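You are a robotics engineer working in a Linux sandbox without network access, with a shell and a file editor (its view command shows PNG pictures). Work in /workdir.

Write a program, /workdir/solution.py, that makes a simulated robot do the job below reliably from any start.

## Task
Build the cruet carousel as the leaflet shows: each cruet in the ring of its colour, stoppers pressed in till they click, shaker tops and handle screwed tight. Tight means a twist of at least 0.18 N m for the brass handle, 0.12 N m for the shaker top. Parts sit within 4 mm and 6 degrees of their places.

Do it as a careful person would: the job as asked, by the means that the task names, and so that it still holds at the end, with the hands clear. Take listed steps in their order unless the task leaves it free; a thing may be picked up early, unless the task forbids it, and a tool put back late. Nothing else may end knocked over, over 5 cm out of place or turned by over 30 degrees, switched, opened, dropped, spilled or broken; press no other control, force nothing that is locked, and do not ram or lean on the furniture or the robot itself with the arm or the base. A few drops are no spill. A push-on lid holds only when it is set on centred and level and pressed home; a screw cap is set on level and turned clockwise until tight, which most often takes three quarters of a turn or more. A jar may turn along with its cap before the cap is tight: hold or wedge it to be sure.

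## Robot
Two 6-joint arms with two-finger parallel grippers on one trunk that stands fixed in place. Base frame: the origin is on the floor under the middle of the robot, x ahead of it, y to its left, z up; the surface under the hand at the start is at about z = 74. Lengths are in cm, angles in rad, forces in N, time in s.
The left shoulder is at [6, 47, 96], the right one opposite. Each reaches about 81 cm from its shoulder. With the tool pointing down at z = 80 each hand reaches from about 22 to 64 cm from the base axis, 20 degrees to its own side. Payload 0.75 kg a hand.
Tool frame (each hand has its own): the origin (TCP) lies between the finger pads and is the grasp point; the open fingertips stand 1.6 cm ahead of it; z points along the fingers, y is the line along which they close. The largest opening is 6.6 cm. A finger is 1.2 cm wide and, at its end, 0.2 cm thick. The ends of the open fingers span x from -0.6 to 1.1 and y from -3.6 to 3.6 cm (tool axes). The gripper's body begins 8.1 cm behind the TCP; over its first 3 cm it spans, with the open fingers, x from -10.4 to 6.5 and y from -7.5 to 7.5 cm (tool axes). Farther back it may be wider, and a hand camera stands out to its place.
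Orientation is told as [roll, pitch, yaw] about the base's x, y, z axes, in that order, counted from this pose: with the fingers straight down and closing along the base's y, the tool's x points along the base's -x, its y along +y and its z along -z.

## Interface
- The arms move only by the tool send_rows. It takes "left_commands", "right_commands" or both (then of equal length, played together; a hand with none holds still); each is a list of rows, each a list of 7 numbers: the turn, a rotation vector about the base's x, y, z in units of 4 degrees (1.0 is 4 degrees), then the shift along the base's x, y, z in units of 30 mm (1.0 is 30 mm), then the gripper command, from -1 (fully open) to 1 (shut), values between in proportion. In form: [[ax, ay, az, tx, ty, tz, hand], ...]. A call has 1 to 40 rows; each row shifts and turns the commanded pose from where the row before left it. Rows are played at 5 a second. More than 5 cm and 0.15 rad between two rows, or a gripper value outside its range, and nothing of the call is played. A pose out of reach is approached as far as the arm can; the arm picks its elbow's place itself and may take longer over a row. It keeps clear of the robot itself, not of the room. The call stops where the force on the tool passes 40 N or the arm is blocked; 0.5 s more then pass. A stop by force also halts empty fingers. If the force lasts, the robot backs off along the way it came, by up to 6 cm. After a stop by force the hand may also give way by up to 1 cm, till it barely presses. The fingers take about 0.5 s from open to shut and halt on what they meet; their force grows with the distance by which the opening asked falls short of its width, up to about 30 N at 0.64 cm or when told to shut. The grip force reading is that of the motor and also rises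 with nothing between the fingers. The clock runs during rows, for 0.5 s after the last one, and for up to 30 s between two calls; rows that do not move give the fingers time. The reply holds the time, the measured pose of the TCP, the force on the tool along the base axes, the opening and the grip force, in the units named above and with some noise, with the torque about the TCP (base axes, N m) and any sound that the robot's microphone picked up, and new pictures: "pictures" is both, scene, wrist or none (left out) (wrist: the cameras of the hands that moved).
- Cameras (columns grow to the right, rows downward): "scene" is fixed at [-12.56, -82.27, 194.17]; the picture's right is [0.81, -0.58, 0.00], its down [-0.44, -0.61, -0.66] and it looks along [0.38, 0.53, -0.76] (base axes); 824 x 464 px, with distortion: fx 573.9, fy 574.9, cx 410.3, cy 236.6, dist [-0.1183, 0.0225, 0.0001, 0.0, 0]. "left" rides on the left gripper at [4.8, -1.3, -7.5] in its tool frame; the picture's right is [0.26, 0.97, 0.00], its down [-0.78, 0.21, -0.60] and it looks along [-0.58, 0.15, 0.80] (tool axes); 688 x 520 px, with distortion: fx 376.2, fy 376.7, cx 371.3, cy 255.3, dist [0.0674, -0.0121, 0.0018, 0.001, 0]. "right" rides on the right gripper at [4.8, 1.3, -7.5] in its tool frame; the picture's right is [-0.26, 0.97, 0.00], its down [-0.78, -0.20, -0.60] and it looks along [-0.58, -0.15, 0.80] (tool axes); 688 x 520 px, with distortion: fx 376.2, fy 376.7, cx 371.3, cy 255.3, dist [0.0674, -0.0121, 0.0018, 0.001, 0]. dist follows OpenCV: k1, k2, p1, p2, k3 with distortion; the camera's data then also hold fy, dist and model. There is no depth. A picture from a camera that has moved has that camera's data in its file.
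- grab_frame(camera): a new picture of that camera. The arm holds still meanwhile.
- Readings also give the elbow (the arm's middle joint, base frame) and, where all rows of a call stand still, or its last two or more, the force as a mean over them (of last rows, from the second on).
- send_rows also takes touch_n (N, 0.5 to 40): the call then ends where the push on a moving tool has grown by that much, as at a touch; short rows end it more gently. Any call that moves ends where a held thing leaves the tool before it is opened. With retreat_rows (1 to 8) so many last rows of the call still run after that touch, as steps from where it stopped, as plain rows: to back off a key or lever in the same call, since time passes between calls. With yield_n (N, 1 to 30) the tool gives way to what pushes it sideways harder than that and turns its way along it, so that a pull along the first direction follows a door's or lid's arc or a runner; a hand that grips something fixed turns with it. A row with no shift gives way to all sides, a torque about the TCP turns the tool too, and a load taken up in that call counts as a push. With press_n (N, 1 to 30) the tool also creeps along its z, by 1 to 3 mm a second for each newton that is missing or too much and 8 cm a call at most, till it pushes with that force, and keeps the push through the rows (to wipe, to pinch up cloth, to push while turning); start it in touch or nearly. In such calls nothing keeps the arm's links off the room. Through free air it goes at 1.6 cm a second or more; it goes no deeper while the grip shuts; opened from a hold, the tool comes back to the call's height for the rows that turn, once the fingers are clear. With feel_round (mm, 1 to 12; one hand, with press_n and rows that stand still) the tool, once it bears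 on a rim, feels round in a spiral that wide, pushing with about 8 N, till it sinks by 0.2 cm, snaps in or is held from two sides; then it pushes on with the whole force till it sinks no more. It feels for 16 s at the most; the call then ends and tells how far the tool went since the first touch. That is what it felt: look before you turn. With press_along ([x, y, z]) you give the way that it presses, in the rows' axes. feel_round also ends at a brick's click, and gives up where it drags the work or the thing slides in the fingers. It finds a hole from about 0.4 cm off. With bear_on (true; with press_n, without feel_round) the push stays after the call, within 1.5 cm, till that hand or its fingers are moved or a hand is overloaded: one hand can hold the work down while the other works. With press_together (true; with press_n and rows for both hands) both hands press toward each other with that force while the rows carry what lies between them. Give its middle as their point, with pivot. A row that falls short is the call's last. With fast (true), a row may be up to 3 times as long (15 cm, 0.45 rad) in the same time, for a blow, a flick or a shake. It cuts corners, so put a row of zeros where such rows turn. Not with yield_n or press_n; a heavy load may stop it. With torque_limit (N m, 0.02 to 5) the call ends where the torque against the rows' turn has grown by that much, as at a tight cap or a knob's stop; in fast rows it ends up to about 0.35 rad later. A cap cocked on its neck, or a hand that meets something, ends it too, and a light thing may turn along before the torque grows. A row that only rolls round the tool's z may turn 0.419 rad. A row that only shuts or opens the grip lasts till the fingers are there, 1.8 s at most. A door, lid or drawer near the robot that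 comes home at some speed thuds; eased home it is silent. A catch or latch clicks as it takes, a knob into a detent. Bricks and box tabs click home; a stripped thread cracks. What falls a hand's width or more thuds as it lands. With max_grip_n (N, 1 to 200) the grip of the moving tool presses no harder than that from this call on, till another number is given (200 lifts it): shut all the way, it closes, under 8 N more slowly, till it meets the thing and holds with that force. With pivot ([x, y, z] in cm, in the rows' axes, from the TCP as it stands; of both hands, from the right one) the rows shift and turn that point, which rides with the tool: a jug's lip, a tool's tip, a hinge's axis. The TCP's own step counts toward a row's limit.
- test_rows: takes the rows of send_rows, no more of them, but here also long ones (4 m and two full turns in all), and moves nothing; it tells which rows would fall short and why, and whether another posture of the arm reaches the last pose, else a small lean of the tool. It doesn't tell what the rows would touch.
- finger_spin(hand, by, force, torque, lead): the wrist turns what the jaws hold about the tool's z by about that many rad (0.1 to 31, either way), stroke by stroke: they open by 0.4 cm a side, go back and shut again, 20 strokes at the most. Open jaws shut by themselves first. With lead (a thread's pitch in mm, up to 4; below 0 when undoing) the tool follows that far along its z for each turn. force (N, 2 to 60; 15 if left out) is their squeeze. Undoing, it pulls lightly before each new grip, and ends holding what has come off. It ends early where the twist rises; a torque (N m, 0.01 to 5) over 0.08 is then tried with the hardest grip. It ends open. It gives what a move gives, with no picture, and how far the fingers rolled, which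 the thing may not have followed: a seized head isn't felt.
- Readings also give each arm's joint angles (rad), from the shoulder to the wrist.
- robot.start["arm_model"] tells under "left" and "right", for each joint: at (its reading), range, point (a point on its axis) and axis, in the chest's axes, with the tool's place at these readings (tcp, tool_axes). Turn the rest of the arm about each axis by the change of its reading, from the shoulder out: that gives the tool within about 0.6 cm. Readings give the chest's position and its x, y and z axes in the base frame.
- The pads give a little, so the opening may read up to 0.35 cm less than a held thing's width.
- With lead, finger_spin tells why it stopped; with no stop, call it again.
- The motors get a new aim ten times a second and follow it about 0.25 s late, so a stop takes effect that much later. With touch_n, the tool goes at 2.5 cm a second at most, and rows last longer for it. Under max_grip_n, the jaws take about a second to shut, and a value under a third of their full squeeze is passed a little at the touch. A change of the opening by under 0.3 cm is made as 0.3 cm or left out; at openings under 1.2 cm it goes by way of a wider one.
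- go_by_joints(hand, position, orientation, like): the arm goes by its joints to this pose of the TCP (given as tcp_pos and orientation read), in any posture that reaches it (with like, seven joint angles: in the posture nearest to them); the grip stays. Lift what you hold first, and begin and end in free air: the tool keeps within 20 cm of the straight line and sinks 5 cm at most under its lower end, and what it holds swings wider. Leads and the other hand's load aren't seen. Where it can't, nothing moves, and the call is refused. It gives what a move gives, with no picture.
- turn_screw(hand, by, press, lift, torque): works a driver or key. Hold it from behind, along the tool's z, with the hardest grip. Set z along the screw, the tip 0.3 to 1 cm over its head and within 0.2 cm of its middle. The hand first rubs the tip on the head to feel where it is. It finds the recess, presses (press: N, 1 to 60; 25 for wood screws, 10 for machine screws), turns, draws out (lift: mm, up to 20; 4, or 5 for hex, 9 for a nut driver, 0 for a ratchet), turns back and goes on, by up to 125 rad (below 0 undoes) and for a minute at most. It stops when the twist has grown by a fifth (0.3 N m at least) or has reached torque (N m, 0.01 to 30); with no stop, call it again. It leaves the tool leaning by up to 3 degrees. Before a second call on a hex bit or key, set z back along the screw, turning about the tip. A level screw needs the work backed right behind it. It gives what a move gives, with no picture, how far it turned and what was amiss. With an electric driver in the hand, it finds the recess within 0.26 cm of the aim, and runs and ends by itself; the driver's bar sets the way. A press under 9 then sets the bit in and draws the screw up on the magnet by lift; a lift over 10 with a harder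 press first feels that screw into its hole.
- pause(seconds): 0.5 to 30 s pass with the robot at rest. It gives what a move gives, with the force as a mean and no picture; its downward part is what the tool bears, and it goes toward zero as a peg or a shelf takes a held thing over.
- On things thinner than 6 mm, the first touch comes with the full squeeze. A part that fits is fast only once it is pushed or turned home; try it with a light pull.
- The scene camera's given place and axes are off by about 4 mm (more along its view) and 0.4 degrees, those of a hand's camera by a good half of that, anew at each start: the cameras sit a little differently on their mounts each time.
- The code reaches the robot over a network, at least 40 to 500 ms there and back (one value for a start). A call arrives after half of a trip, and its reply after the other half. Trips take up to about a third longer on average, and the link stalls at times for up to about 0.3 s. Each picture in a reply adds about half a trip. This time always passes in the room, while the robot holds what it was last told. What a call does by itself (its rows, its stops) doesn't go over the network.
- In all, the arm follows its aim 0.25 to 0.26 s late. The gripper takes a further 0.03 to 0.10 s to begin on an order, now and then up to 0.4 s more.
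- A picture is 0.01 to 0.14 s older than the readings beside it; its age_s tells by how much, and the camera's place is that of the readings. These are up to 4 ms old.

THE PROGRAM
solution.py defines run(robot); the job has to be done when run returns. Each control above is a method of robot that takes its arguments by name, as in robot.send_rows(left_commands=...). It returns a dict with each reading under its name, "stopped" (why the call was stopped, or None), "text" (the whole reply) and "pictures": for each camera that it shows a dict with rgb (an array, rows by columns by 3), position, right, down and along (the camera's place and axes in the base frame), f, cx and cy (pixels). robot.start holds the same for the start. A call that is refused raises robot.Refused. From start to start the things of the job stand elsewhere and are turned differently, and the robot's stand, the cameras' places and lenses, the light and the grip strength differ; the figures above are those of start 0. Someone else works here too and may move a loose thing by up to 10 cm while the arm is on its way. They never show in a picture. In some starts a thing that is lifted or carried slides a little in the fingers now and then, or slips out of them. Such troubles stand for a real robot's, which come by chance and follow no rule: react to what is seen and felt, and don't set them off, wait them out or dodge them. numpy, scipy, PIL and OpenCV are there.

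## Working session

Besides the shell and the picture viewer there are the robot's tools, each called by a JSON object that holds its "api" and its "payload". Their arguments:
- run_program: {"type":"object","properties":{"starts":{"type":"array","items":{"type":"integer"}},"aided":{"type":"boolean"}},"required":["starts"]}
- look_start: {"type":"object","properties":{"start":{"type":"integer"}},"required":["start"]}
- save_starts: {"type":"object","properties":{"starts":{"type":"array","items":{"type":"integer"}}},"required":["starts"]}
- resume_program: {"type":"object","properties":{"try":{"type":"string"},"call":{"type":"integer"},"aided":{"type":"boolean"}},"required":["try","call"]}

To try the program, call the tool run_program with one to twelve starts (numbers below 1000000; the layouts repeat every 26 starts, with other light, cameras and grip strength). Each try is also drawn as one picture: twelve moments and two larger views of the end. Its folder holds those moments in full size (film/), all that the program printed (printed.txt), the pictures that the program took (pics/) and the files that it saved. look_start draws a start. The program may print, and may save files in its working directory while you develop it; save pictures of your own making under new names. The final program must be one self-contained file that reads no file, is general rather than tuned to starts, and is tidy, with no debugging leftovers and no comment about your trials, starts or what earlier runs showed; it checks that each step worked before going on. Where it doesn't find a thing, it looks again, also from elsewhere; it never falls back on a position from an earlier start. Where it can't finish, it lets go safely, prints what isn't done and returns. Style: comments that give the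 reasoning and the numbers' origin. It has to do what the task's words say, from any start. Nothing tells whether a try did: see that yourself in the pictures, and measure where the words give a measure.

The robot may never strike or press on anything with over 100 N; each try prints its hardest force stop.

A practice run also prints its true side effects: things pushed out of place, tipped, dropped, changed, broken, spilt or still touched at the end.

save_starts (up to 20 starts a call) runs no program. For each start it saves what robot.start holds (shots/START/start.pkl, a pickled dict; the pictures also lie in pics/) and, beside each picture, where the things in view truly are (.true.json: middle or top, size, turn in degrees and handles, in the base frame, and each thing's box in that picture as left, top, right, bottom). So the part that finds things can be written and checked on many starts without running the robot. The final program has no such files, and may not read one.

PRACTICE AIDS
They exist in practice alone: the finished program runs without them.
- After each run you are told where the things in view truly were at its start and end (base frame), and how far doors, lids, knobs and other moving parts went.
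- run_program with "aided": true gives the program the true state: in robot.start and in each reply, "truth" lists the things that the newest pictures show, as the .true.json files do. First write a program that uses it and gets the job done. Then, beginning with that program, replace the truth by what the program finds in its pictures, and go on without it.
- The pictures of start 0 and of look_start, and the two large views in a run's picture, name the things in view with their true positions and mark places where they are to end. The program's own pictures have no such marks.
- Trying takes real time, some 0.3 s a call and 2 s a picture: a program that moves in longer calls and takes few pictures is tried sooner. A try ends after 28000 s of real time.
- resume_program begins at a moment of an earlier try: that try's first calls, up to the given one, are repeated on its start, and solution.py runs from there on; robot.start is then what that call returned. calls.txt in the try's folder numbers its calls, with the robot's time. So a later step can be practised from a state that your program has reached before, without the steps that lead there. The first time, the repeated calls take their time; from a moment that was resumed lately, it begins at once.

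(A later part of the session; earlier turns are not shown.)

```bash
cd /workdir; cat src/m_turn.py
```

```text
STEP = 0.07  # rad between the poses of a turning hand; two of them fit into a row


class Stroke:
    """One grip's worth of turning: the hand's pose at its start, and the angle about centre that it can go."""

    def __init__(self, merit=-math.inf, arm=None, thing=None, start=None, centre=None, angle=0.0):
        self.merit, self.arm, self.thing = merit, arm, thing
        self.start, self.centre, self.angle = start, centre, angle

    def poses(self):
        return [swung(self.start, self.centre, a) for a in np.linspace(0, self.angle, round(abs(self.angle) / STEP) + 1)]


# A thread runs free, grows stiff over its last 30 degrees or so, and then stops dead.
#   pitch: cm a turn.
#   free: the angle (rad) that surely runs free, a little less than the thread's length gives.
#   twist: what the task asks for (N m).
#   pushes, side: N, downward while it runs free and after that, and outward after that. A shaker
#     would spin along in its ring, so it is wedged against the ring's floor and wall. The pads slide
#     under some 18 N, and the shaker tips under a side force of a third of the push.
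#   higher: the pads creep down under a push. They start this much higher (cm), since fingertips
#     that reach the shaker's shoulder would turn the shaker, not its top.
#   stride: the steps between two readings of the twist, once it is stiff.
Thread = collections.namedtuple("Thread", "pitch free twist pushes side higher stride")
THREADS = {"handle": Thread(0.14, 26.0, 0.18, (2.0, 2.0), 0.0, 0.0, 1),
           "top": Thread(0.35, 8.4, 0.12, (5.0, 15.0), 4.0, 0.45, 3)}


class Wrench:
    """Turns a gripped part clockwise and feels when it is tight."""

    FRICTION = 0.035  # what the wrist reads while a thread runs free (N m); a reading scatters by as much
    PROOF = 0.3  # it is tight once a run of readings lies this much, in all, above the twist asked for

    def __init__(self, thread, seat):
        self.thread, self.seat = thread, seat
        self.free, (self.light, self.push) = thread.free, thread.pushes
        self.surplus = 0.0

    def felt(self, arm):
        """The twist about the upright, from the last joint alone: the others' friction is far larger."""
        axis = arm.read_pose().R[:, 2]
        return float(np.dot(arm.reading("ft_torque"), axis) / axis[2]) - self.FRICTION

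    def descent(self, steps):
        return self.thread.pitch * STEP * steps / (2 * math.pi)

    def note(self, steps):
        self.seat.turned += STEP * steps
        self.seat.proud = max(0.0, self.seat.proud - self.descent(steps))

    def turn(self, arm, poses, outward):
        """One stroke through these poses. Tightening gets a stroke of its own, for the sake of a fresh grip."""
        # Some 5 mm of creep leave the fingertips 2 mm, their own error, above the shoulder.
        floor, height = poses[0].p[2] - self.seat.proud - 0.53, arm.pose().p[2]
        poses = [Pose([*pose.p[:2], height - self.descent(k)], pose.R) for k, pose in enumerate(poses)]
        if self.seat.turned < self.free:
            self.run_down(arm, poses)
        else:
            self.tighten(arm, poses, outward * self.thread.side - UP * self.push, floor)

    def run_down(self, arm, poses):
        steps = min(len(poses) - 1, math.ceil((self.free - self.seat.turned) / STEP))
        if arm.bear(poses[steps % 2:steps + 1:2], -UP * self.light, torque_limit=0.4):
            steps = int(np.argmin([np.linalg.norm(pose.R - arm.pose().R) for pose in poses]))
            self.free = 0.0  # the rest has to go by feel
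        self.note(steps)

    def tighten(self, arm, poses, force, floor):
        """Turns on by feel, till the part is tight, the poses are used up or the grip has given way."""
        done, steps = 0, 1
        # Fingers that lose their hold on the knurl's flats close a little.
        while steps and self.seat.loose and arm.opening > arm.width - 0.15:
            if arm.bear(poses[done + steps:done:-2][::-1], force):
                return
            self.note(steps)
            if arm.pose().p[2] < floor:
                self.push *= 0.95 if done < 8 else 1.0  # pads that slide at once belong to a weak hand
                return
            twist = self.felt(arm)
            if done:  # the first step only takes up the play
                self.surplus = max(0.0, self.surplus + twist - self.thread.twist)
            self.seat.loose = self.surplus < self.PROOF
            done += steps
            steps = min(self.thread.stride if twist > 0.06 or self.surplus else 6, len(poses) - 1 - done)


class Turner(Hands):
    """Work on parts that are mounted: dragging, turning, screwing and pressing."""

    def hover_over(self, arm, thing, poses, opening):
        """Takes a hand to above the first of the poses at a mounted part; returns how far a new look shifts the part."""
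        before = thing.pose.p
        self.bench.watch(arm, thing.middle(), poses[::8] + poses[-1:])
        arm.ask_opening(opening)
        self.bench.travel(arm, self.over(arm, poses[0]))
        views = self.bench.views(arm)
        self.see_carousel(views)
        seat = self.carousel.seats.get(thing)
        if seat and seat.loose:
            if not (self.carousel.measure(views, thing, seat) and seat.holds(thing)):
                self.carousel.arrange()  # the hand may hide it; if it has gone, the fingers will tell
            thing.pose.p[2] = seat.place(seat.proud)[2]  # the turns made tell this better than the pictures
        return thing.pose.p - before

    def drag(self, place):
        """Slides the bare foot over the table by its spindle."""
        foot = self.carousel.foot
        plan = self.bench.plan(foot, frames_at(place), 6.0)
        if not plan.sound():
            raise Trouble("the foot is out of reach")
        arm, start, end = plan.arm, plan.take @ plan.grip, plan.put @ plan.grip
        shift = self.hover_over(arm, foot, [start, end], plan.opening)
        self.close_on(arm, "foot", start.shifted(shift), 30)
        hold = arm.pose().inverse() @ foot.pose
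        way = [arm.chain.true_pose(q) for q in arm.way(arm.joints(), arm.must_reach(end), 0.7)]
        arm.bear(way, 7.0 * unit(end.p - start.p))  # the foot's friction, by how far the soft arm trails without this
        foot.pose.p = (arm.pose() @ hold).p
        self.carousel.arrange()
        self.let_go(arm)

    def spin_stroke(self, angle):
        """The best grip, on the rotor's hub or on a cruet, for spinning the rotor by as much of angle as can be."""
        bench, centre, best = self.bench, self.carousel.foot.pose.p, Stroke()
        angles = np.linspace(0, angle, round(abs(angle) / 0.1) + 1)
        for thing in [part for part in self.carousel.seats if part is self.carousel.rotor or part.kind in CRUETS]:
            posts, own = bench.posts(thing), thing.posts()
            for lean, arm in itertools.product((0.0, 0.15, 0.3, 0.45, 0.6), bench.arms):
                grip = grip_pose(thing.kind, lean)
                for start in [frame @ grip for frame in frames_at(thing.pose.p)]:
                    poses = list(itertools.takewhile(lambda pose: arm.reach_left(pose.shifted(UP * 4.0)) > 0.3,
                                                     (swung(start, centre, a) for a in angles)))
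                    merit = abs(angles[len(poses) - 1]) - 1.5 * lean if poses else -math.inf
                    if merit > best.merit + 0.01 and arm.turns_through(poses):
                        clear = hand_gap(start, [open_for(thing.kind)], posts, own)
                        merit += min(0.0, 3.0 * (clear - 0.7))
                        if merit > best.merit and clear > 0.4:
                            best = Stroke(merit, arm, thing, start, centre, angles[len(poses) - 1])
        return best

    def bring_round(self, seat, arm):
        """Spins the rotor till a seat faces an arm."""
        for _ in range(5):
            angle = self.carousel.spin_to_face(seat.place(), arm)
            stroke = self.spin_stroke(angle) if abs(angle) > 0.5 else Stroke()
            if abs(stroke.angle) < 0.25:
                return
            shift = self.hover_over(stroke.arm, stroke.thing, stroke.poses(), open_for(stroke.thing.kind))
            # A little higher than for lifting: fingertips that bear on the cage would brake it.
            stroke.start, stroke.centre = stroke.start.shifted(shift + UP * 0.1), self.carousel.foot.pose.p
            self.close_on(stroke.arm, stroke.thing.kind, stroke.start, 30)
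            stroke.arm.follow(stroke.poses())
            self.carousel.arrange(stroke.angle)
            self.let_go(stroke.arm)
            self.see_carousel(self.bench.views(stroke.arm))

    def screw_stroke(self, thing):
        """The longest clockwise stroke with the least lean."""
        bench, best = self.bench, Stroke()
        posts, own, opening = bench.posts(thing), thing.posts(), GRIPS[thing.kind][0] + RELEASE
        for lean, arm in itertools.product((0.0, 0.1, 0.2, 0.3, 0.45, 0.6), bench.arms):
            # It is gripped on the wrist's own axis, which then does nearly all the turning.
            grip = grip_pose(thing.kind, lean, 0.05).shifted(UP * THREADS[thing.kind].higher)
            yaws = arm.bearing(thing.pose.p) - np.arange(-26, 27) * 0.1
            poses = [Pose(thing.pose.p, turn(UP * yaw)) @ grip for yaw in yaws]
            free = [arm.reach_left(pose.shifted(UP * 2.0)) > 0.3 and arm.joints_for(pose) is not None
                    and hand_gap(pose, [opening], posts, own) > 0.4 for pose in poses]
            for ok, run in itertools.groupby(zip(free, poses), lambda pair: pair[0]):
                run = [pose for _, pose in run]
                angle = 0.1 * (len(run) - 1)
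                merit = min(angle, 3.0) + 0.02 * angle - 3.0 * lean + 0.02 * min(arm.reach_left(run[0]), 5.0)
                if ok and angle > 0.45 and merit > best.merit:
                    best = Stroke(merit, arm, thing, run[0], thing.pose.p, -angle)
        return best

    def screw(self, thing):
        """Turns a part down its thread, stroke by stroke, till it is tight."""
        seat = self.carousel.seats[thing]
        wrench = Wrench(THREADS[thing.kind], seat)
        limit, strokes = seat.turned + 2.0 * wrench.free, 0
        if thing.kind == "top" and self.screw_stroke(thing).merit < 2.0:
            self.bring_round(seat, min(self.bench.arms, key=lambda a: a.distance(self.carousel.foot.pose.p)))
        while seat.loose:
            strokes += 1
            if seat.turned > limit or strokes > 25:
                raise Trouble("the %s does not get tight" % thing.kind)
            stroke = self.screw_stroke(thing)
            if stroke.arm is None:
                raise Trouble("there is no room to turn the %s" % thing.kind)
            poses = stroke.poses()
            shift = self.hover_over(stroke.arm, thing, poses, GRIPS[thing.kind][0] + RELEASE)
            poses = [pose.shifted(shift) for pose in poses]
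            self.close_on(stroke.arm, thing.kind, poses[0], 200)
            # A side force along the radius leaves the rotor at rest.
            wrench.turn(stroke.arm, poses, (thing.pose.p - self.carousel.foot.pose.p) * [1, 1, 0] / RING_CIRCLE)
            self.let_go(stroke.arm)
        seat.proud = 0.0

    def press(self, thing):
        """Presses a stopper in with the tips of the shut fingers, harder and harder till it clicks."""
        bench, link, best = self.bench, self.bench.link, (-math.inf, None, None)
        for lean, arm in itertools.product((0.0, 0.15, 0.3, 0.45, 0.6), bench.arms):
            R = attitude(0.0, lean)  # a leaning tip bears on its corner
            grip = Pose(UP * thing.height - R @ [PAD_X + min(3.0 * lean, 0.6), 0.0, TIP_Z], R)
            merit, frame = best_stance(arm, frames_at(thing.pose.p), grip, [0.0], bench.posts(thing), None, 3.0)
            if merit - lean > best[0]:
                best = (merit - lean, arm, frame @ grip)
        _, arm, goal = best
        if arm and not link.clicked:  # it may have clicked as it was set in
            goal = goal.shifted(self.hover_over(arm, thing, [goal], 4.0))
            arm.shut(30)
            arm.line_up(goal.shifted(UP * 0.4), 0.15)
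            for force in (10.0, 15.0, 20.0, 25.0):
                if link.clicked or arm.bear([goal], -UP * force):
                    break
            arm.relax()
            bench.rise(arm)
        if not link.clicked:
            raise Trouble("the stopper has not clicked")
        seat = self.carousel.seats[thing]
        link.clicked, seat.loose, seat.proud = False, False, 0.0
```

```bash
cd /workdir; cat src/z_run.py
```

```text
# The leaflet's order, after the foot; within a group any order will do.
ORDER = (("cage",), ("ball",), ("platter",), ("collar",), ("handle",), CRUETS, ("lid",), ("stopper",), ("top",))
PATIENCE = 10  # tries without progress, after which the job is given up


class Job(Turner):
    """The leaflet's steps. What is done next follows from what is seen to be done, so trouble only sets it back."""

    def __init__(self, robot):
        super().__init__(robot)
        self.foot_placed = False
        self.checked = True

    def unmounted(self, kind):
        return [thing for thing in self.bench.things if thing.kind == kind and thing not in self.carousel.seats]

    def missing(self, kinds):
        """A kind for each part of these kinds that is neither mounted nor known to lie somewhere."""
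        return [kind for kind in kinds for _ in range(self.carousel.lacks(kind) - len(self.unmounted(kind)))]

    def due(self):
        """The kinds of the parts that may be mounted next."""
        groups = ([kind for kind in kinds if self.carousel.lacks(kind)] for kinds in ORDER)
        return next(filter(None, groups), [])

    def find_parts(self):
        self.scout.take_stock()
        self.carousel.foot, = self.unmounted("foot")
        self.scout.find(self.missing(COUNTS))

    def place_foot(self):
        """Draws the foot to where both arms can work on it, clear of the trays and of what lies about."""
        bench, foot = self.bench, self.carousel.foot
        # The table ends 3.6 cm before the trays, and the arms' plate needs some distance.
        front = max(33.0, min(tray.border(1.0)[0][:, 0].min() for tray in bench.trays) + 5.5)
        places = np.array([(x, y, TABLE) for x in np.arange(front, 64.0, 0.5) for y in np.arange(-20.0, 20.0, 0.5)])
        ways = foot.pose.p + np.linspace(0.3, 1.0, 4)[:, None, None] * (places - foot.pose.p)
        rooms = [tray.outside(ways) - 0.3 for tray in bench.trays]
        rooms += [thing.away(ways) - thing.radius - 1.0 for thing in bench.things if thing is not foot]
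        room = np.min(rooms, axis=(0, 1)) - foot.radius

        def cost(points):
            left, right = (arm.distance(points) for arm in bench.arms)
            # The right arm has most to do; and whichever is nearer should reach the handle without a lean.
            return np.maximum(left, right + 1.0) + 0.3 * np.maximum(np.minimum(left, right), 54.0)

        costs = cost(places) + 0.1 * foot.away(places) + 5.0 * np.maximum(1.5 - room, 0.0)
        if costs.min() < cost(foot.pose.p) - 2.0:
            self.drag(places[costs.argmin()])
            self.checked = False
        self.foot_placed = True

    def best_plan(self, thing, seat):
        return self.bench.plan(thing, frames_at(seat.place(max(seat.lowest, 0.0))), seat.catches[0] + 2.5)

    def fit_one(self):
        """Mounts whichever of the parts that are due is easiest just now, or sets one up for that."""
        carousel, kinds = self.carousel, self.due()
        if self.missing(kinds):  # what else is missing may lie in the way
            self.scout.find(self.missing(COUNTS))
        things = sorted((thing for kind in kinds for thing in self.unmounted(kind)), key=lambda t: -t.away(carousel.foot.pose.p))
        if not things:
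            raise Trouble("a %s can't be found" % kinds[0])
        things = [thing for thing in things if thing.away(carousel.foot.pose.p) < 10.0] or things  # it may block a seat
        nearest = {thing.kind: thing for thing in things if thing.upright()}
        if not nearest:
            return self.set_up(things[-1])
        options = [(self.best_plan(thing, seat), thing, seat) for kind, thing in nearest.items() for seat in carousel.open_seats(kind)]
        plan, thing, seat = max(options, key=lambda option: option[0].merit)
        if carousel.foot.away(seat.place()) > 1.0:
            # Spin the rotor first where that makes the work a good deal easier.
            arm = plan.arm or min(self.bench.arms, key=lambda a: a.distance(thing.middle()))
            angle = carousel.spin_to_face(seat.place(), arm)
            carousel.arrange(angle)
            gain = self.best_plan(thing, seat).merit - max(plan.merit, -10.0)
            carousel.arrange(-angle)
            if gain > 0.35:
                self.bring_round(seat, arm)
                plan = self.best_plan(thing, seat)
        if not plan.sound():
            return self.set_up(thing)
        self.mount(thing, seat, plan)
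        self.checked = self.due() != ["platter"]  # a last look at the balls before it covers them

    def fasten(self):
        thing = next(thing for thing, seat in self.carousel.seats.items() if seat.loose)
        if thing.kind == "stopper":
            self.press(thing)
        else:
            self.screw(thing)
            self.checked = False

    def shows(self, views):
        """Whether the views show the carousel. A platter that has gone missing may have slid down the spindle."""
        for seat in self.carousel.open_seats("platter") if "platter" in self.missing(self.due()) else ():
            platter = Thing("platter", Pose(seat.place()))
            if self.carousel.takes(views, platter, seat):
                self.bench.things.append(platter)
        return self.carousel.see(views)

    def overview(self):
        """Pictures of the carousel from three sides. If it has been moved, it is searched for."""
        carousel, scout = self.carousel, self.scout
        views = scout.views_around(carousel.foot.pose.p, [(0, 0)] * 3, 30.0)
        if self.shows(views):
            return views
        disc, before = carousel.rotor or carousel.foot, carousel.foot.pose
        for chart in scout.searches(before.p):
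            for trial in candidates(chart, disc.kind, Pose(UP * disc.pose.p[2]), scout.free(chart, 5.0, *carousel.parts()), 1):
                carousel.foot.pose = Pose(trial.pose.p, before.R)
                carousel.arrange()
                views = scout.views_around(trial.pose.p, [(0, 0)] * 3, 30.0)
                if self.shows(views):
                    self.foot_placed = bool(carousel.seats)
                    return views
        carousel.foot.pose = before
        carousel.arrange()
        raise Trouble("the carousel can't be found")

    def review(self):
        """Looks the carousel over, and brings the notes on what is mounted up to date."""
        carousel, views = self.carousel, self.overview()
        if carousel.rotor and carousel.rotor.kind == "platter" and not carousel.rings:
            carousel.read_rings(views)
        hosts = [seat.host for seat in carousel.seats.values()]
        for thing, seat in list(carousel.seats.items()):
            if seat.turned and not seat.loose:  # a third of a centimetre is more than the pictures err by
                seat.loose = carousel.measure(views, thing, seat) and thing.pose.p[2] > seat.place()[2] + 0.33
            trapped = (thing is carousel.rotor or thing in hosts or seat.turned > math.pi
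                       or (thing.kind == "collar" and not carousel.lacks("handle"))
                       or (thing.kind == "stopper" and not seat.loose))
            if not (trapped or (carousel.measure(views, thing, seat) and seat.holds(thing))):
                del carousel.seats[thing]
                self.scout.miss(thing)
        # A part that has gone missing may lie in its seat, or askew on it.
        for kind in set(self.missing(self.due())):
            for seat in carousel.open_seats(kind):
                thing = Thing(kind, Pose(seat.place()))
                if self.missing([kind]) and carousel.measure(views, thing, seat) and self.scout.looks_right(thing, views):
                    self.bench.things.append(thing)
                    if seat.holds(thing):
                        carousel.add(thing, seat)
        carousel.arrange()

    def free_hand(self, arm):
        """Sets down what a hand holds, or notes what it has lost, and lifts it clear."""
        if arm.held and arm.has_lost():
            arm.held.pose = arm.held_pose()
            self.scout.miss(arm.held)
            arm.held = None
        if arm.held:
            self.put_back(arm)
        else:
            self.let_go(arm)

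    def steps_left(self):
        """What is still to be done, in order, as (words, action)."""
        carousel = self.carousel
        steps = [("find the parts", self.find_parts)] * (carousel.foot is None)
        steps += [("place the foot", self.place_foot)] * (not self.foot_placed)
        steps += [("fasten the " + thing.kind, self.fasten) for thing, seat in carousel.seats.items() if seat.loose]
        steps += [("mount a " + kind, self.fit_one) for kinds in ORDER for kind in kinds for _ in range(carousel.lacks(kind))]
        return steps

    def advance(self):
        """After trouble, or work that may have shifted something, it looks the carousel over; else it does a step."""
        if self.checked:
            return self.steps_left()[0][1]()
        for arm in self.bench.arms:
            self.free_hand(arm)
        if self.carousel.foot:
            self.review()
        self.checked = True

    def work(self):
        fewest, idle = math.inf, 0
        while (self.steps_left() or not self.checked) and idle < 2 * PATIENCE:
            try:
                self.advance()
            except Trouble as trouble:
                print("Looking again, since %s." % trouble)
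                self.checked = False
            left = len(self.steps_left())
            fewest, idle = min(fewest, left), 0 if left < fewest else idle + 1

    def clear_hand(self, arm):
        """Leaves a hand empty and away from the work, whatever has happened."""
        try:
            self.free_hand(arm)
        except Trouble:  # then its load is lowered right here, till it rests on something
            pose = arm.pose()
            arm.push(pose.shifted(UP * (TRAY + TIP_Z - pose.p[2])), touch_n=12)
            self.let_go(arm)
        self.bench.park(arm)


def run(robot):
    job = Job(robot)
    job.work()
    for arm in job.bench.arms:
        try:
            job.clear_hand(arm)
        except Trouble as trouble:
            print("The %s hand stays where it is, since %s." % (arm.side, trouble))
    left = [words for words, _ in job.steps_left()] + ["check the result"] * (not job.checked)
    print("Not done: %s." % "; ".join(left) if left else "The carousel is built.")
```

```bash
cd /workdir; cat src/g_arm.py src/h_plan.py
```

```text
FULL_OPENING = 6.6
WRIST_REACH = 59.2  # shoulder to wrist; the arm is straight at 60.6, and steers badly just before
ELBOW_AT_REACH = 0.62  # the elbow's angle there


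class Trouble(Exception):
    """A step did not go as planned."""


class Slipped(Trouble):
    """A part has left the hand."""


def row(twist, grip):
    """A row of send_rows: turns count in 4 degrees, shifts in 3 cm."""
    return [float(x) for x in np.r_[np.degrees(twist[3:]) / 4, twist[:3] / 3, grip]]


class Link:
    """The line to the robot; keeps the newest readings and notes when a click is heard."""

    def __init__(self, robot):
        self.robot = robot
        self.reply = dict(robot.start)
        self.clicked = False

    def call(self, name, **arguments):
        try:
            answer = getattr(self.robot, name)(**arguments)
        except self.robot.Refused as refusal:
            raise Trouble("the robot refused: %s" % refusal) from refusal
        self.reply.update(answer)
        sounds = " ".join(line for line in answer["text"].splitlines() if line.startswith("heard"))
        self.clicked |= "snap" in sounds or "click" in sounds
        return answer

    def send(self, rows_by_arm, **options):
        """Plays rows, 40 at a call, for one hand or both; returns why they were stopped, or None."""
        length = max(len(rows) for rows in rows_by_arm.values())
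        for first in range(0, length, 40):
            commands = {arm.side + "_commands": (rows + arm.still(length - len(rows)))[first:first + 40]
                        for arm, rows in rows_by_arm.items()}
            answer = self.call("send_rows", **commands, **options)
            if answer["stopped"] or "out of reach" in answer["text"]:
                for arm in rows_by_arm:  # after that the command is the measured pose
                    arm.slack, arm.strain = np.zeros(6), np.zeros(6)
                break
        return self.reply["stopped"]


class Arm:
    """Moves one hand to true poses, in spite of reading errors and joint friction."""

    # A joint follows its command only once that leads by PLAY, and then pushes by STIFF (N m per rad)
    # for each further lead. Both are from comparing commands with readings.
    PLAY = np.radians([0.2, 0.65, 0.25, 0.2, 0.25, 0.3])
    STIFF = np.array([43.0, 265.0, 227.0, 10.4, 37.0, 10.4])
    RUN = np.radians([0.7, 1.6, 0.8, 1.0, 1.0, 1.5])  # a run well beyond the play

    def __init__(self, link, side):
        self.link, self.side = link, side
        self.sign = 1.0 if side == "left" else -1.0
        self.chain = Chain(link.reply, side)
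        self.eye = np.array([4.8, -1.3 * self.sign, -7.5])  # its camera, in tool axes
        self.slack = np.zeros(6)  # how far each joint's command is thought to lead it
        self.strain = np.zeros(6)  # and how much farther, since something is in the hand's way
        self.aim = None
        self.grip = -1.0
        self.held, self.hold, self.width = None, None, 0.0  # the part in the hand, its pose in tool axes, its width

    def reading(self, name):
        return self.link.reply[self.side + "_" + name]

    @property
    def opening(self):
        return float(self.reading("grip_width"))

    def read_pose(self):
        return Pose(self.reading("tcp_pos"), Rotation.from_euler("xyz", self.reading("orientation")).as_matrix() @ TOOL_DOWN)

    def joints(self):
        """Read joint angles, sharpened by the tool's pose, which is told more finely."""
        q = np.array(self.reading("joint angles"))[Chain.JOINTS]
        miss = self.chain.frames(q)[0].twist_to(self.read_pose())
        J = self.chain.jacobian(q) * np.array([1, 1, 1, 20, 20, 20])[:, None]
        return q + np.linalg.solve(J.T @ J + 0.5 * np.eye(6), J.T @ (miss * [1, 1, 1, 20, 20, 20]))

    def pose(self):
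        return self.chain.correction(self.joints()) @ self.read_pose()

    def held_pose(self):
        return self.pose() @ self.hold

    def bearing(self, point):
        """The heading from the shoulder to a point."""
        return math.atan2(point[1] - self.chain.shoulder[1], point[0] - self.chain.shoulder[0])

    def distance(self, points):
        """The level distance from the shoulder."""
        return np.linalg.norm(points[..., :2] - self.chain.shoulder[:2], axis=-1)

    def reach_left(self, pose):
        """How much nearer than its limit the wrist is for this pose (cm)."""
        wrist = pose.p - pose.R[:, 2] * np.linalg.norm(self.chain.tool.p - self.chain.points[4])
        return WRIST_REACH - np.linalg.norm(wrist - self.chain.shoulder - self.chain.errors[12:15])

    def within_reach(self, pose):
        """The pose, drawn in towards the shoulder as far as is needed."""
        while self.reach_left(pose) < 0 and self.distance(pose.p) > 20.0:
            pose = pose.shifted(-0.3 * heading(self.bearing(pose.p)))
        return pose

    def joints_for(self, pose):
        """The joint readings at which the hand truly has this pose; None if it can't."""
        q = self.chain.solve(self.chain.base().inverse() @ pose) if self.reach_left(pose) > -0.9 else None
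        if q is None:
            return None
        q = q - self.chain.errors[:6]
        inside = (q > self.chain.limits[:, 0] + 0.04) & (q < self.chain.limits[:, 1] - 0.04)
        return q if inside.all() and q[4] > 0.12 else None

    def turns_through(self, poses):
        """Whether the hand can go through these poses without a joint meeting its limit."""
        path = [self.joints_for(pose) for pose in poses[::4] + poses[-1:]]
        return all(q is not None for q in path) and np.abs(np.diff(path, axis=0)).max() < 1.5

    def must_reach(self, pose):
        q = self.joints_for(pose)
        if q is None:
            raise Trouble("the %s hand can't reach %s" % (self.side, np.round(pose.p, 1)))
        return q

    def way(self, start, goal, pace):
        """Joint angles a row apart from start to goal, with gentle ends and at most pace cm a row.

        The wrist's joints turn evenly, so they never pass a limit. The fingertips go straight but
        for a bend round the shoulder, so the way is in reach if both its ends are. Where the elbow
        would come near to straight, and might flip over, the wrist makes up for it.
        """
        a, b = self.chain.true_pose(start).p, self.chain.true_pose(goal).p
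        centre, swing = self.chain.shoulder * [1, 1, 0], wrap(self.bearing(b) - self.bearing(a))
        rows = max(np.linalg.norm(b - a) / pace, np.linalg.norm(goal - start) / 0.13)
        ramp = min(2, int(rows / 2))
        steps = np.r_[np.arange(1, ramp + 1) / (ramp + 1), np.ones(max(1, math.ceil(rows - ramp)))]
        steps = np.r_[steps, steps[:ramp][::-1]]
        path, straightest = [], min(start[2], goal[2], ELBOW_AT_REACH) - 0.01
        for share in np.cumsum(steps) / steps.sum():
            point = centre + turn(UP * swing * share) @ ((1 - share) * (a - centre) + share * turn(-UP * swing) @ (b - centre))
            q = start + (goal - start) * share
            for _ in range(3):
                free = [0, 1, 2] if q[2] > straightest else [0, 1, 4]
                J = self.chain.jacobian(q)[:3, free]
                q[free] += np.linalg.solve(J.T @ J + 10.0 * np.eye(3), J.T @ (point - self.chain.true_pose(q).p))
                q[2] = max(q[2], straightest)
            path.append(q)
        return path

    def path_through(self, goals, pace):
        """The way through several joint postures; it halts a row at each, as the arm would cut the corner."""
        path = [self.joints()]
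        for goal in goals:
            path += self.way(path[-1], goal, pace) + [goal]
        return path[1:-1]

    def still(self, count):
        return [row(np.zeros(6), self.grip)] * count

    def rows_for(self, path):
        """Rows that take the joints along path, each joint's command leading it by its play."""
        q = self.joints()
        command = self.chain.frames(q + self.slack + self.strain)[0]
        rows, self.strain, self.aim = [], np.zeros(6), path[-1]
        for aim in path:
            # A joint that has hardly anything to do is left in its friction.
            urge = np.clip(np.abs(aim - q) / np.radians(0.12) - 0.25, 0, 1)
            self.slack = self.slack + urge * (np.sign(aim - q) * self.PLAY - self.slack)
            q, target = aim, self.chain.frames(aim + self.slack)[0]
            twist = command.twist_to(target)
            pieces = math.ceil(max(np.linalg.norm(twist[:3]) / 4.9, np.linalg.norm(twist[3:]) / 0.147, 1e-9))
            rows += [row(twist / pieces, self.grip)] * pieces
            command = target
        return rows

    def play(self, rows, **options):
        """Sends rows and makes sure that what the hand held is still in it."""
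        stopped = self.link.send({self: rows}, **options)
        if self.held and stopped:
            self.link.send({self: self.still(2)})  # gives empty fingers the time to shut
        if self.held and self.has_lost():
            raise Slipped("the %s slipped out of the hand" % self.held.kind)
        return stopped

    def has_lost(self):
        return self.opening < self.width - 0.7

    def follow(self, poses):
        """Goes to the first of some poses that lie close together, and on through the others, a row each."""
        path = [self.must_reach(pose) for pose in poses]
        stopped = self.play(self.rows_for(self.way(self.joints(), path[0], 0.5) + path[1:]))
        if stopped:
            raise Trouble(stopped)

    def move(self, *goals, pace=4.0):
        """A move through free air."""
        stopped = self.play(self.rows_for(self.path_through([self.must_reach(goal) for goal in goals], pace)))
        if stopped or np.linalg.norm(self.pose().p - goals[-1].p) > 3.0:  # friction accounts for half of that
            raise Trouble(stopped or "the %s hand fell short of its goal" % self.side)

    def approach(self, goal, pace):
        """Comes to goal from 1.5 cm above, on a last run in which every joint slides one way.

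        Joints that have no part in coming down still go by more than their play, so that they all
        stop the same distance behind their commands each time.
        """
        q = self.must_reach(goal)
        down = np.linalg.lstsq(self.chain.jacobian(q), np.r_[-1.5 * UP, 0, 0, 0], rcond=1e-4)[0]
        run = np.where(np.abs(down) > 0.0015, np.sign(down), 1.0) * np.maximum(np.abs(down), self.RUN)
        path = self.path_through([q - run], pace)
        stopped = self.play(self.rows_for(path + [q - run * share for share in (1.0, 0.65, 0.3, 0.0)]))
        if stopped:
            raise Trouble(stopped)

    def line_up(self, goal, tolerance):
        """Approaches goal again and again, till friction leaves the held part or the fingertips close enough to it."""
        point = self.hold.p if self.held else UP * TIP_Z
        for count in range(2, 9):
            self.approach(goal, pace=1.5)
            if np.linalg.norm((self.pose().apply(point) - goal.apply(point))[:2]) < tolerance:
                break
            # Chance and a steady error both play in: aim off by a shrinking share of each miss.
            self.strain = (1 - 1 / count) * (self.aim - self.joints())

    def push(self, goal, pace=0.5, **options):
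        """Moves to a goal that something may keep the hand from."""
        stopped = self.play(self.rows_for(self.way(self.joints(), self.must_reach(goal), pace)), **options)
        if not stopped:
            self.strain = self.aim - self.joints()
        return stopped

    def lower(self, goal, pace, **options):
        """Like push, but from free air: there only friction has kept the hand off its aim, so that is made up for."""
        self.strain = np.zeros(6)
        return self.push(goal, pace, **options)

    def bear(self, poses, force, **options):
        """Goes through poses, a row each, while pushing on what is there with force (N, base axes).

        Simply aiming deeper would make the soft arm skid outward by half as much. Instead each
        joint's command leads by its own share of the load, so the push is straight.
        """
        path = [q + self.chain.jacobian(q)[:3].T @ force / 100 / self.STIFF for q in map(self.must_reach, poses)]
        before = self.joints() + self.strain
        ramp = [before + (path[0] - before) * share for share in (0.33, 0.67)]
        stopped = self.play(self.rows_for(ramp + path) + self.still(2), **options)
        if not stopped:
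            self.strain = self.aim - self.joints()
        return stopped

    def relax(self):
        """Takes the command back to where the hand is, so that it does not jump on letting go."""
        q = self.joints()
        twist = self.chain.frames(q + self.slack + self.strain)[0].twist_to(self.chain.frames(q)[0])
        self.slack, self.strain = np.zeros(6), np.zeros(6)
        self.link.send({self: [row(twist / 3, self.grip)] * 3})

    def ask_opening(self, width):
        """Sets the opening that the next rows ask for."""
        self.grip = float(np.clip(1 - 2 * width / FULL_OPENING, -1, 1))

    def set_opening(self, width):
        self.ask_opening(width)
        self.link.send({self: self.still(1)})

    def shut(self, force):
        self.grip = 1.0
        self.link.send({self: self.still(1)}, max_grip_n=force)
        self.width = self.opening

    def facing(self, target, distance, yaw, lean):
        """The pose at which the camera sees target from that distance, between the fingertips."""
        R = attitude(yaw, lean)
        return Pose(target - R @ (self.eye + distance * unit(np.array([0.0, 0.0, 2.5]) - self.eye)), R)

    def holding_at(self, point, R, axis=UP):
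        """The pose nearest to the axes R at which the held part is at point, along axis."""
        own = R @ self.hold.R[:, 2]
        tip = np.cross(own, axis)
        R = turn(unit(tip) * math.atan2(np.linalg.norm(tip), own @ axis)) @ R
        return Pose(point - R @ self.hold.p, R)

    def look(self):
        picture = self.link.call("grab_frame", camera=self.side)["pictures"][self.side]
        return View(picture, self.chain, self.joints(), self.read_pose(), self.opening)


# Per kind: the width gripped, the lowest height on the part that a fingertip may come to, and the
# height at which it is best gripped (cm above its underside).
GRIPS = {
    "foot": (1.2, 2.0, 3.4),
    "cage": (2.8, 1.15, 1.5),
    "ball": (2.0, 0.7, 1.0),
    "platter": (3.38, 1.3, 2.4),
    "collar": (2.8, 0.13, 0.5),
    "handle": (2.5, 4.2, 5.25),
    "pepper": (4.0, 2.0, 3.3),
    "salt": (4.0, 2.0, 3.3),
    "chilli": (4.0, 2.2, 3.5),
    "vinegar": (4.0, 2.4, 3.7),
    "soy": (4.0, 2.4, 3.7),
    "lid": (1.38, 1.45, 2.05),
    "stopper": (2.2, 1.1, 1.7),
    "top": (3.32, 0.3, 0.9),
}


def grip_pose(kind, lean, x=PAD_X):
    """The tool's pose in a part's own axes when it holds the part with this lean, at x across the pads."""
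    _, lowest, best = GRIPS[kind]
    corner = 0.6 * abs(math.sin(lean))  # a leaning fingertip dips by half its width
    depth = float(np.clip((best - lowest - corner) / math.cos(lean), 0.2, TIP_Z))
    R = attitude(0.0, lean)
    return Pose(UP * (lowest + corner + depth * math.cos(lean)) - R @ [x, 0.0, TIP_Z - depth], R)


def side_grip(kind, lean):
    """Like grip_pose, for turning a part over: the fingertips keep 2 mm off the ground, whether it lies or stands."""
    width, _, best = GRIPS[kind]
    sine, cosine = abs(math.sin(lean)), math.cos(lean)
    height = best - 0.15
    below = height if cosine > 0 else KINDS[kind][0][0].height - height
    depth = min(TIP_Z, (width / 2 - 0.2 - 0.6 * abs(cosine)) / sine, (below - 0.2 - 0.6 * sine) / max(abs(cosine), 0.01))
    R = attitude(0.0, lean)
    return Pose(UP * height - R @ [PAD_X, 0.0, TIP_Z - max(depth, 0.2)], R)


def gap(points, posts, above=1.0):
    """The least distance from points to posts (x, y, radius, top); height over a post counts above times."""
    low, high = points.min(axis=0), points.max(axis=0)
    grown = posts[:, 2:3] + 3.0
    posts = posts[((posts[:, :2] > low[:2] - grown) & (posts[:, :2] < high[:2] + grown)).all(axis=1)
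                  & (posts[:, 3] > low[2] - 3.0)]
    if not len(posts):
        return 3.0
    points = points[points[:, 2] < posts[:, 3].max() + 3.0]
    beside = np.hypot(points[:, :1] - posts[:, 0], points[:, 1:2] - posts[:, 1]) - posts[:, 2]
    over = (points[:, 2:] - posts[:, 3]) * above
    return min(3.0, float(np.where((beside > 0) & (over > 0), np.hypot(beside, over), np.maximum(beside, over)).min()))


def hand_gap(pose, openings, posts, own=None):
    """How clear of the posts the hand is at these openings; of the gripped part's own, only its body has to be.

    Fingertips may come close above a surface: heights are well known, and a touch there does no harm.
    """
    body = gap(pose.apply(BODY_POINTS), posts if own is None else np.r_[posts, own])
    fingers = np.concatenate([finger_points(opening) for opening in openings])
    return min(gap(pose.apply(fingers), posts, above=6.0), body - 0.4)


def frames_at(point, axis=UP):
    """The axes that a part at point, along axis, can be given for gripping it, as it is round.

    For one that stands they differ in yaw. Round one that lies the fingers have to close level,
    which leaves two.
    """
    if abs(axis[2]) > 0.94:
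        axis, ys = UP * np.sign(axis[2]), [heading(math.pi / 2 + k * math.pi / 12) for k in range(24)]
    else:
        ys = [sign * unit(np.cross(UP, axis)) for sign in (1.0, -1.0)]
    return [Pose(point, np.c_[np.cross(y, axis), y, axis]) for y in ys]


def frames_of(thing):
    return frames_at(thing.pose.p, thing.pose.R[:, 2])


def best_stance(arm, frames, grip, openings, posts, own, rise):
    """Among a part's frames the one in which the hand is best off: (merit, frame).

    The hand has to reach it, also rise higher up, and to keep clear on the way down.
    """
    best = (-math.inf, None)
    for frame in frames:
        pose = frame @ grip
        left = min(arm.reach_left(pose), arm.reach_left(pose.shifted(UP * rise)))
        q = arm.joints_for(pose) if left > 0 else None
        if q is None:
            continue
        # Best are postures near the plain one, which leave the wrist room to turn either way.
        merit = 0.04 * min(left, 6.0) - 0.07 * abs(q[5]) - 0.1 * abs(q[3]) - max(0.0, 0.45 - q[4])
        if merit + 1.0 > best[0]:
            clear = min(hand_gap(pose.shifted(UP * up), openings, posts, own) for up in (0.0, 2.5))
            merit += min(clear, 0.5) + 0.5 * min(clear, 1.0) + 4.0 * min(clear - 0.25, 0.0)
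            best = max(best, (merit, frame), key=lambda b: b[0])
    return best


class Plan:
    """How a part is to be moved: the arm, the grip, the opening, and the part's frames where it is taken and put."""

    def __init__(self, merit=-math.inf, arm=None, grip=None, opening=None, take=None, put=None):
        self.merit, self.arm, self.grip, self.opening, self.take, self.put = merit, arm, grip, opening, take, put

    def sound(self):
        """Whether it is in reach and touches nothing; best_stance gives about 1 for an easy stance."""
        return self.merit > -0.6

    def bearable(self):
        """Whether the hand brushes nothing by more than 2 mm, which is the margin in the posts' sizes."""
        return self.merit > -7.5


def open_for(kind, spare=0.8):
    """The opening on the way down to a part, with so much to spare on each side."""
    return min(GRIPS[kind][0] + 2 * spare, FULL_OPENING)


SPARES = {0.8: 0.0, 0.5: 0.3, 0.3: 0.6}  # where room is short it may be less: what each costs in merit
RELEASE = 1.0  # the fingers open by this much to let go
```

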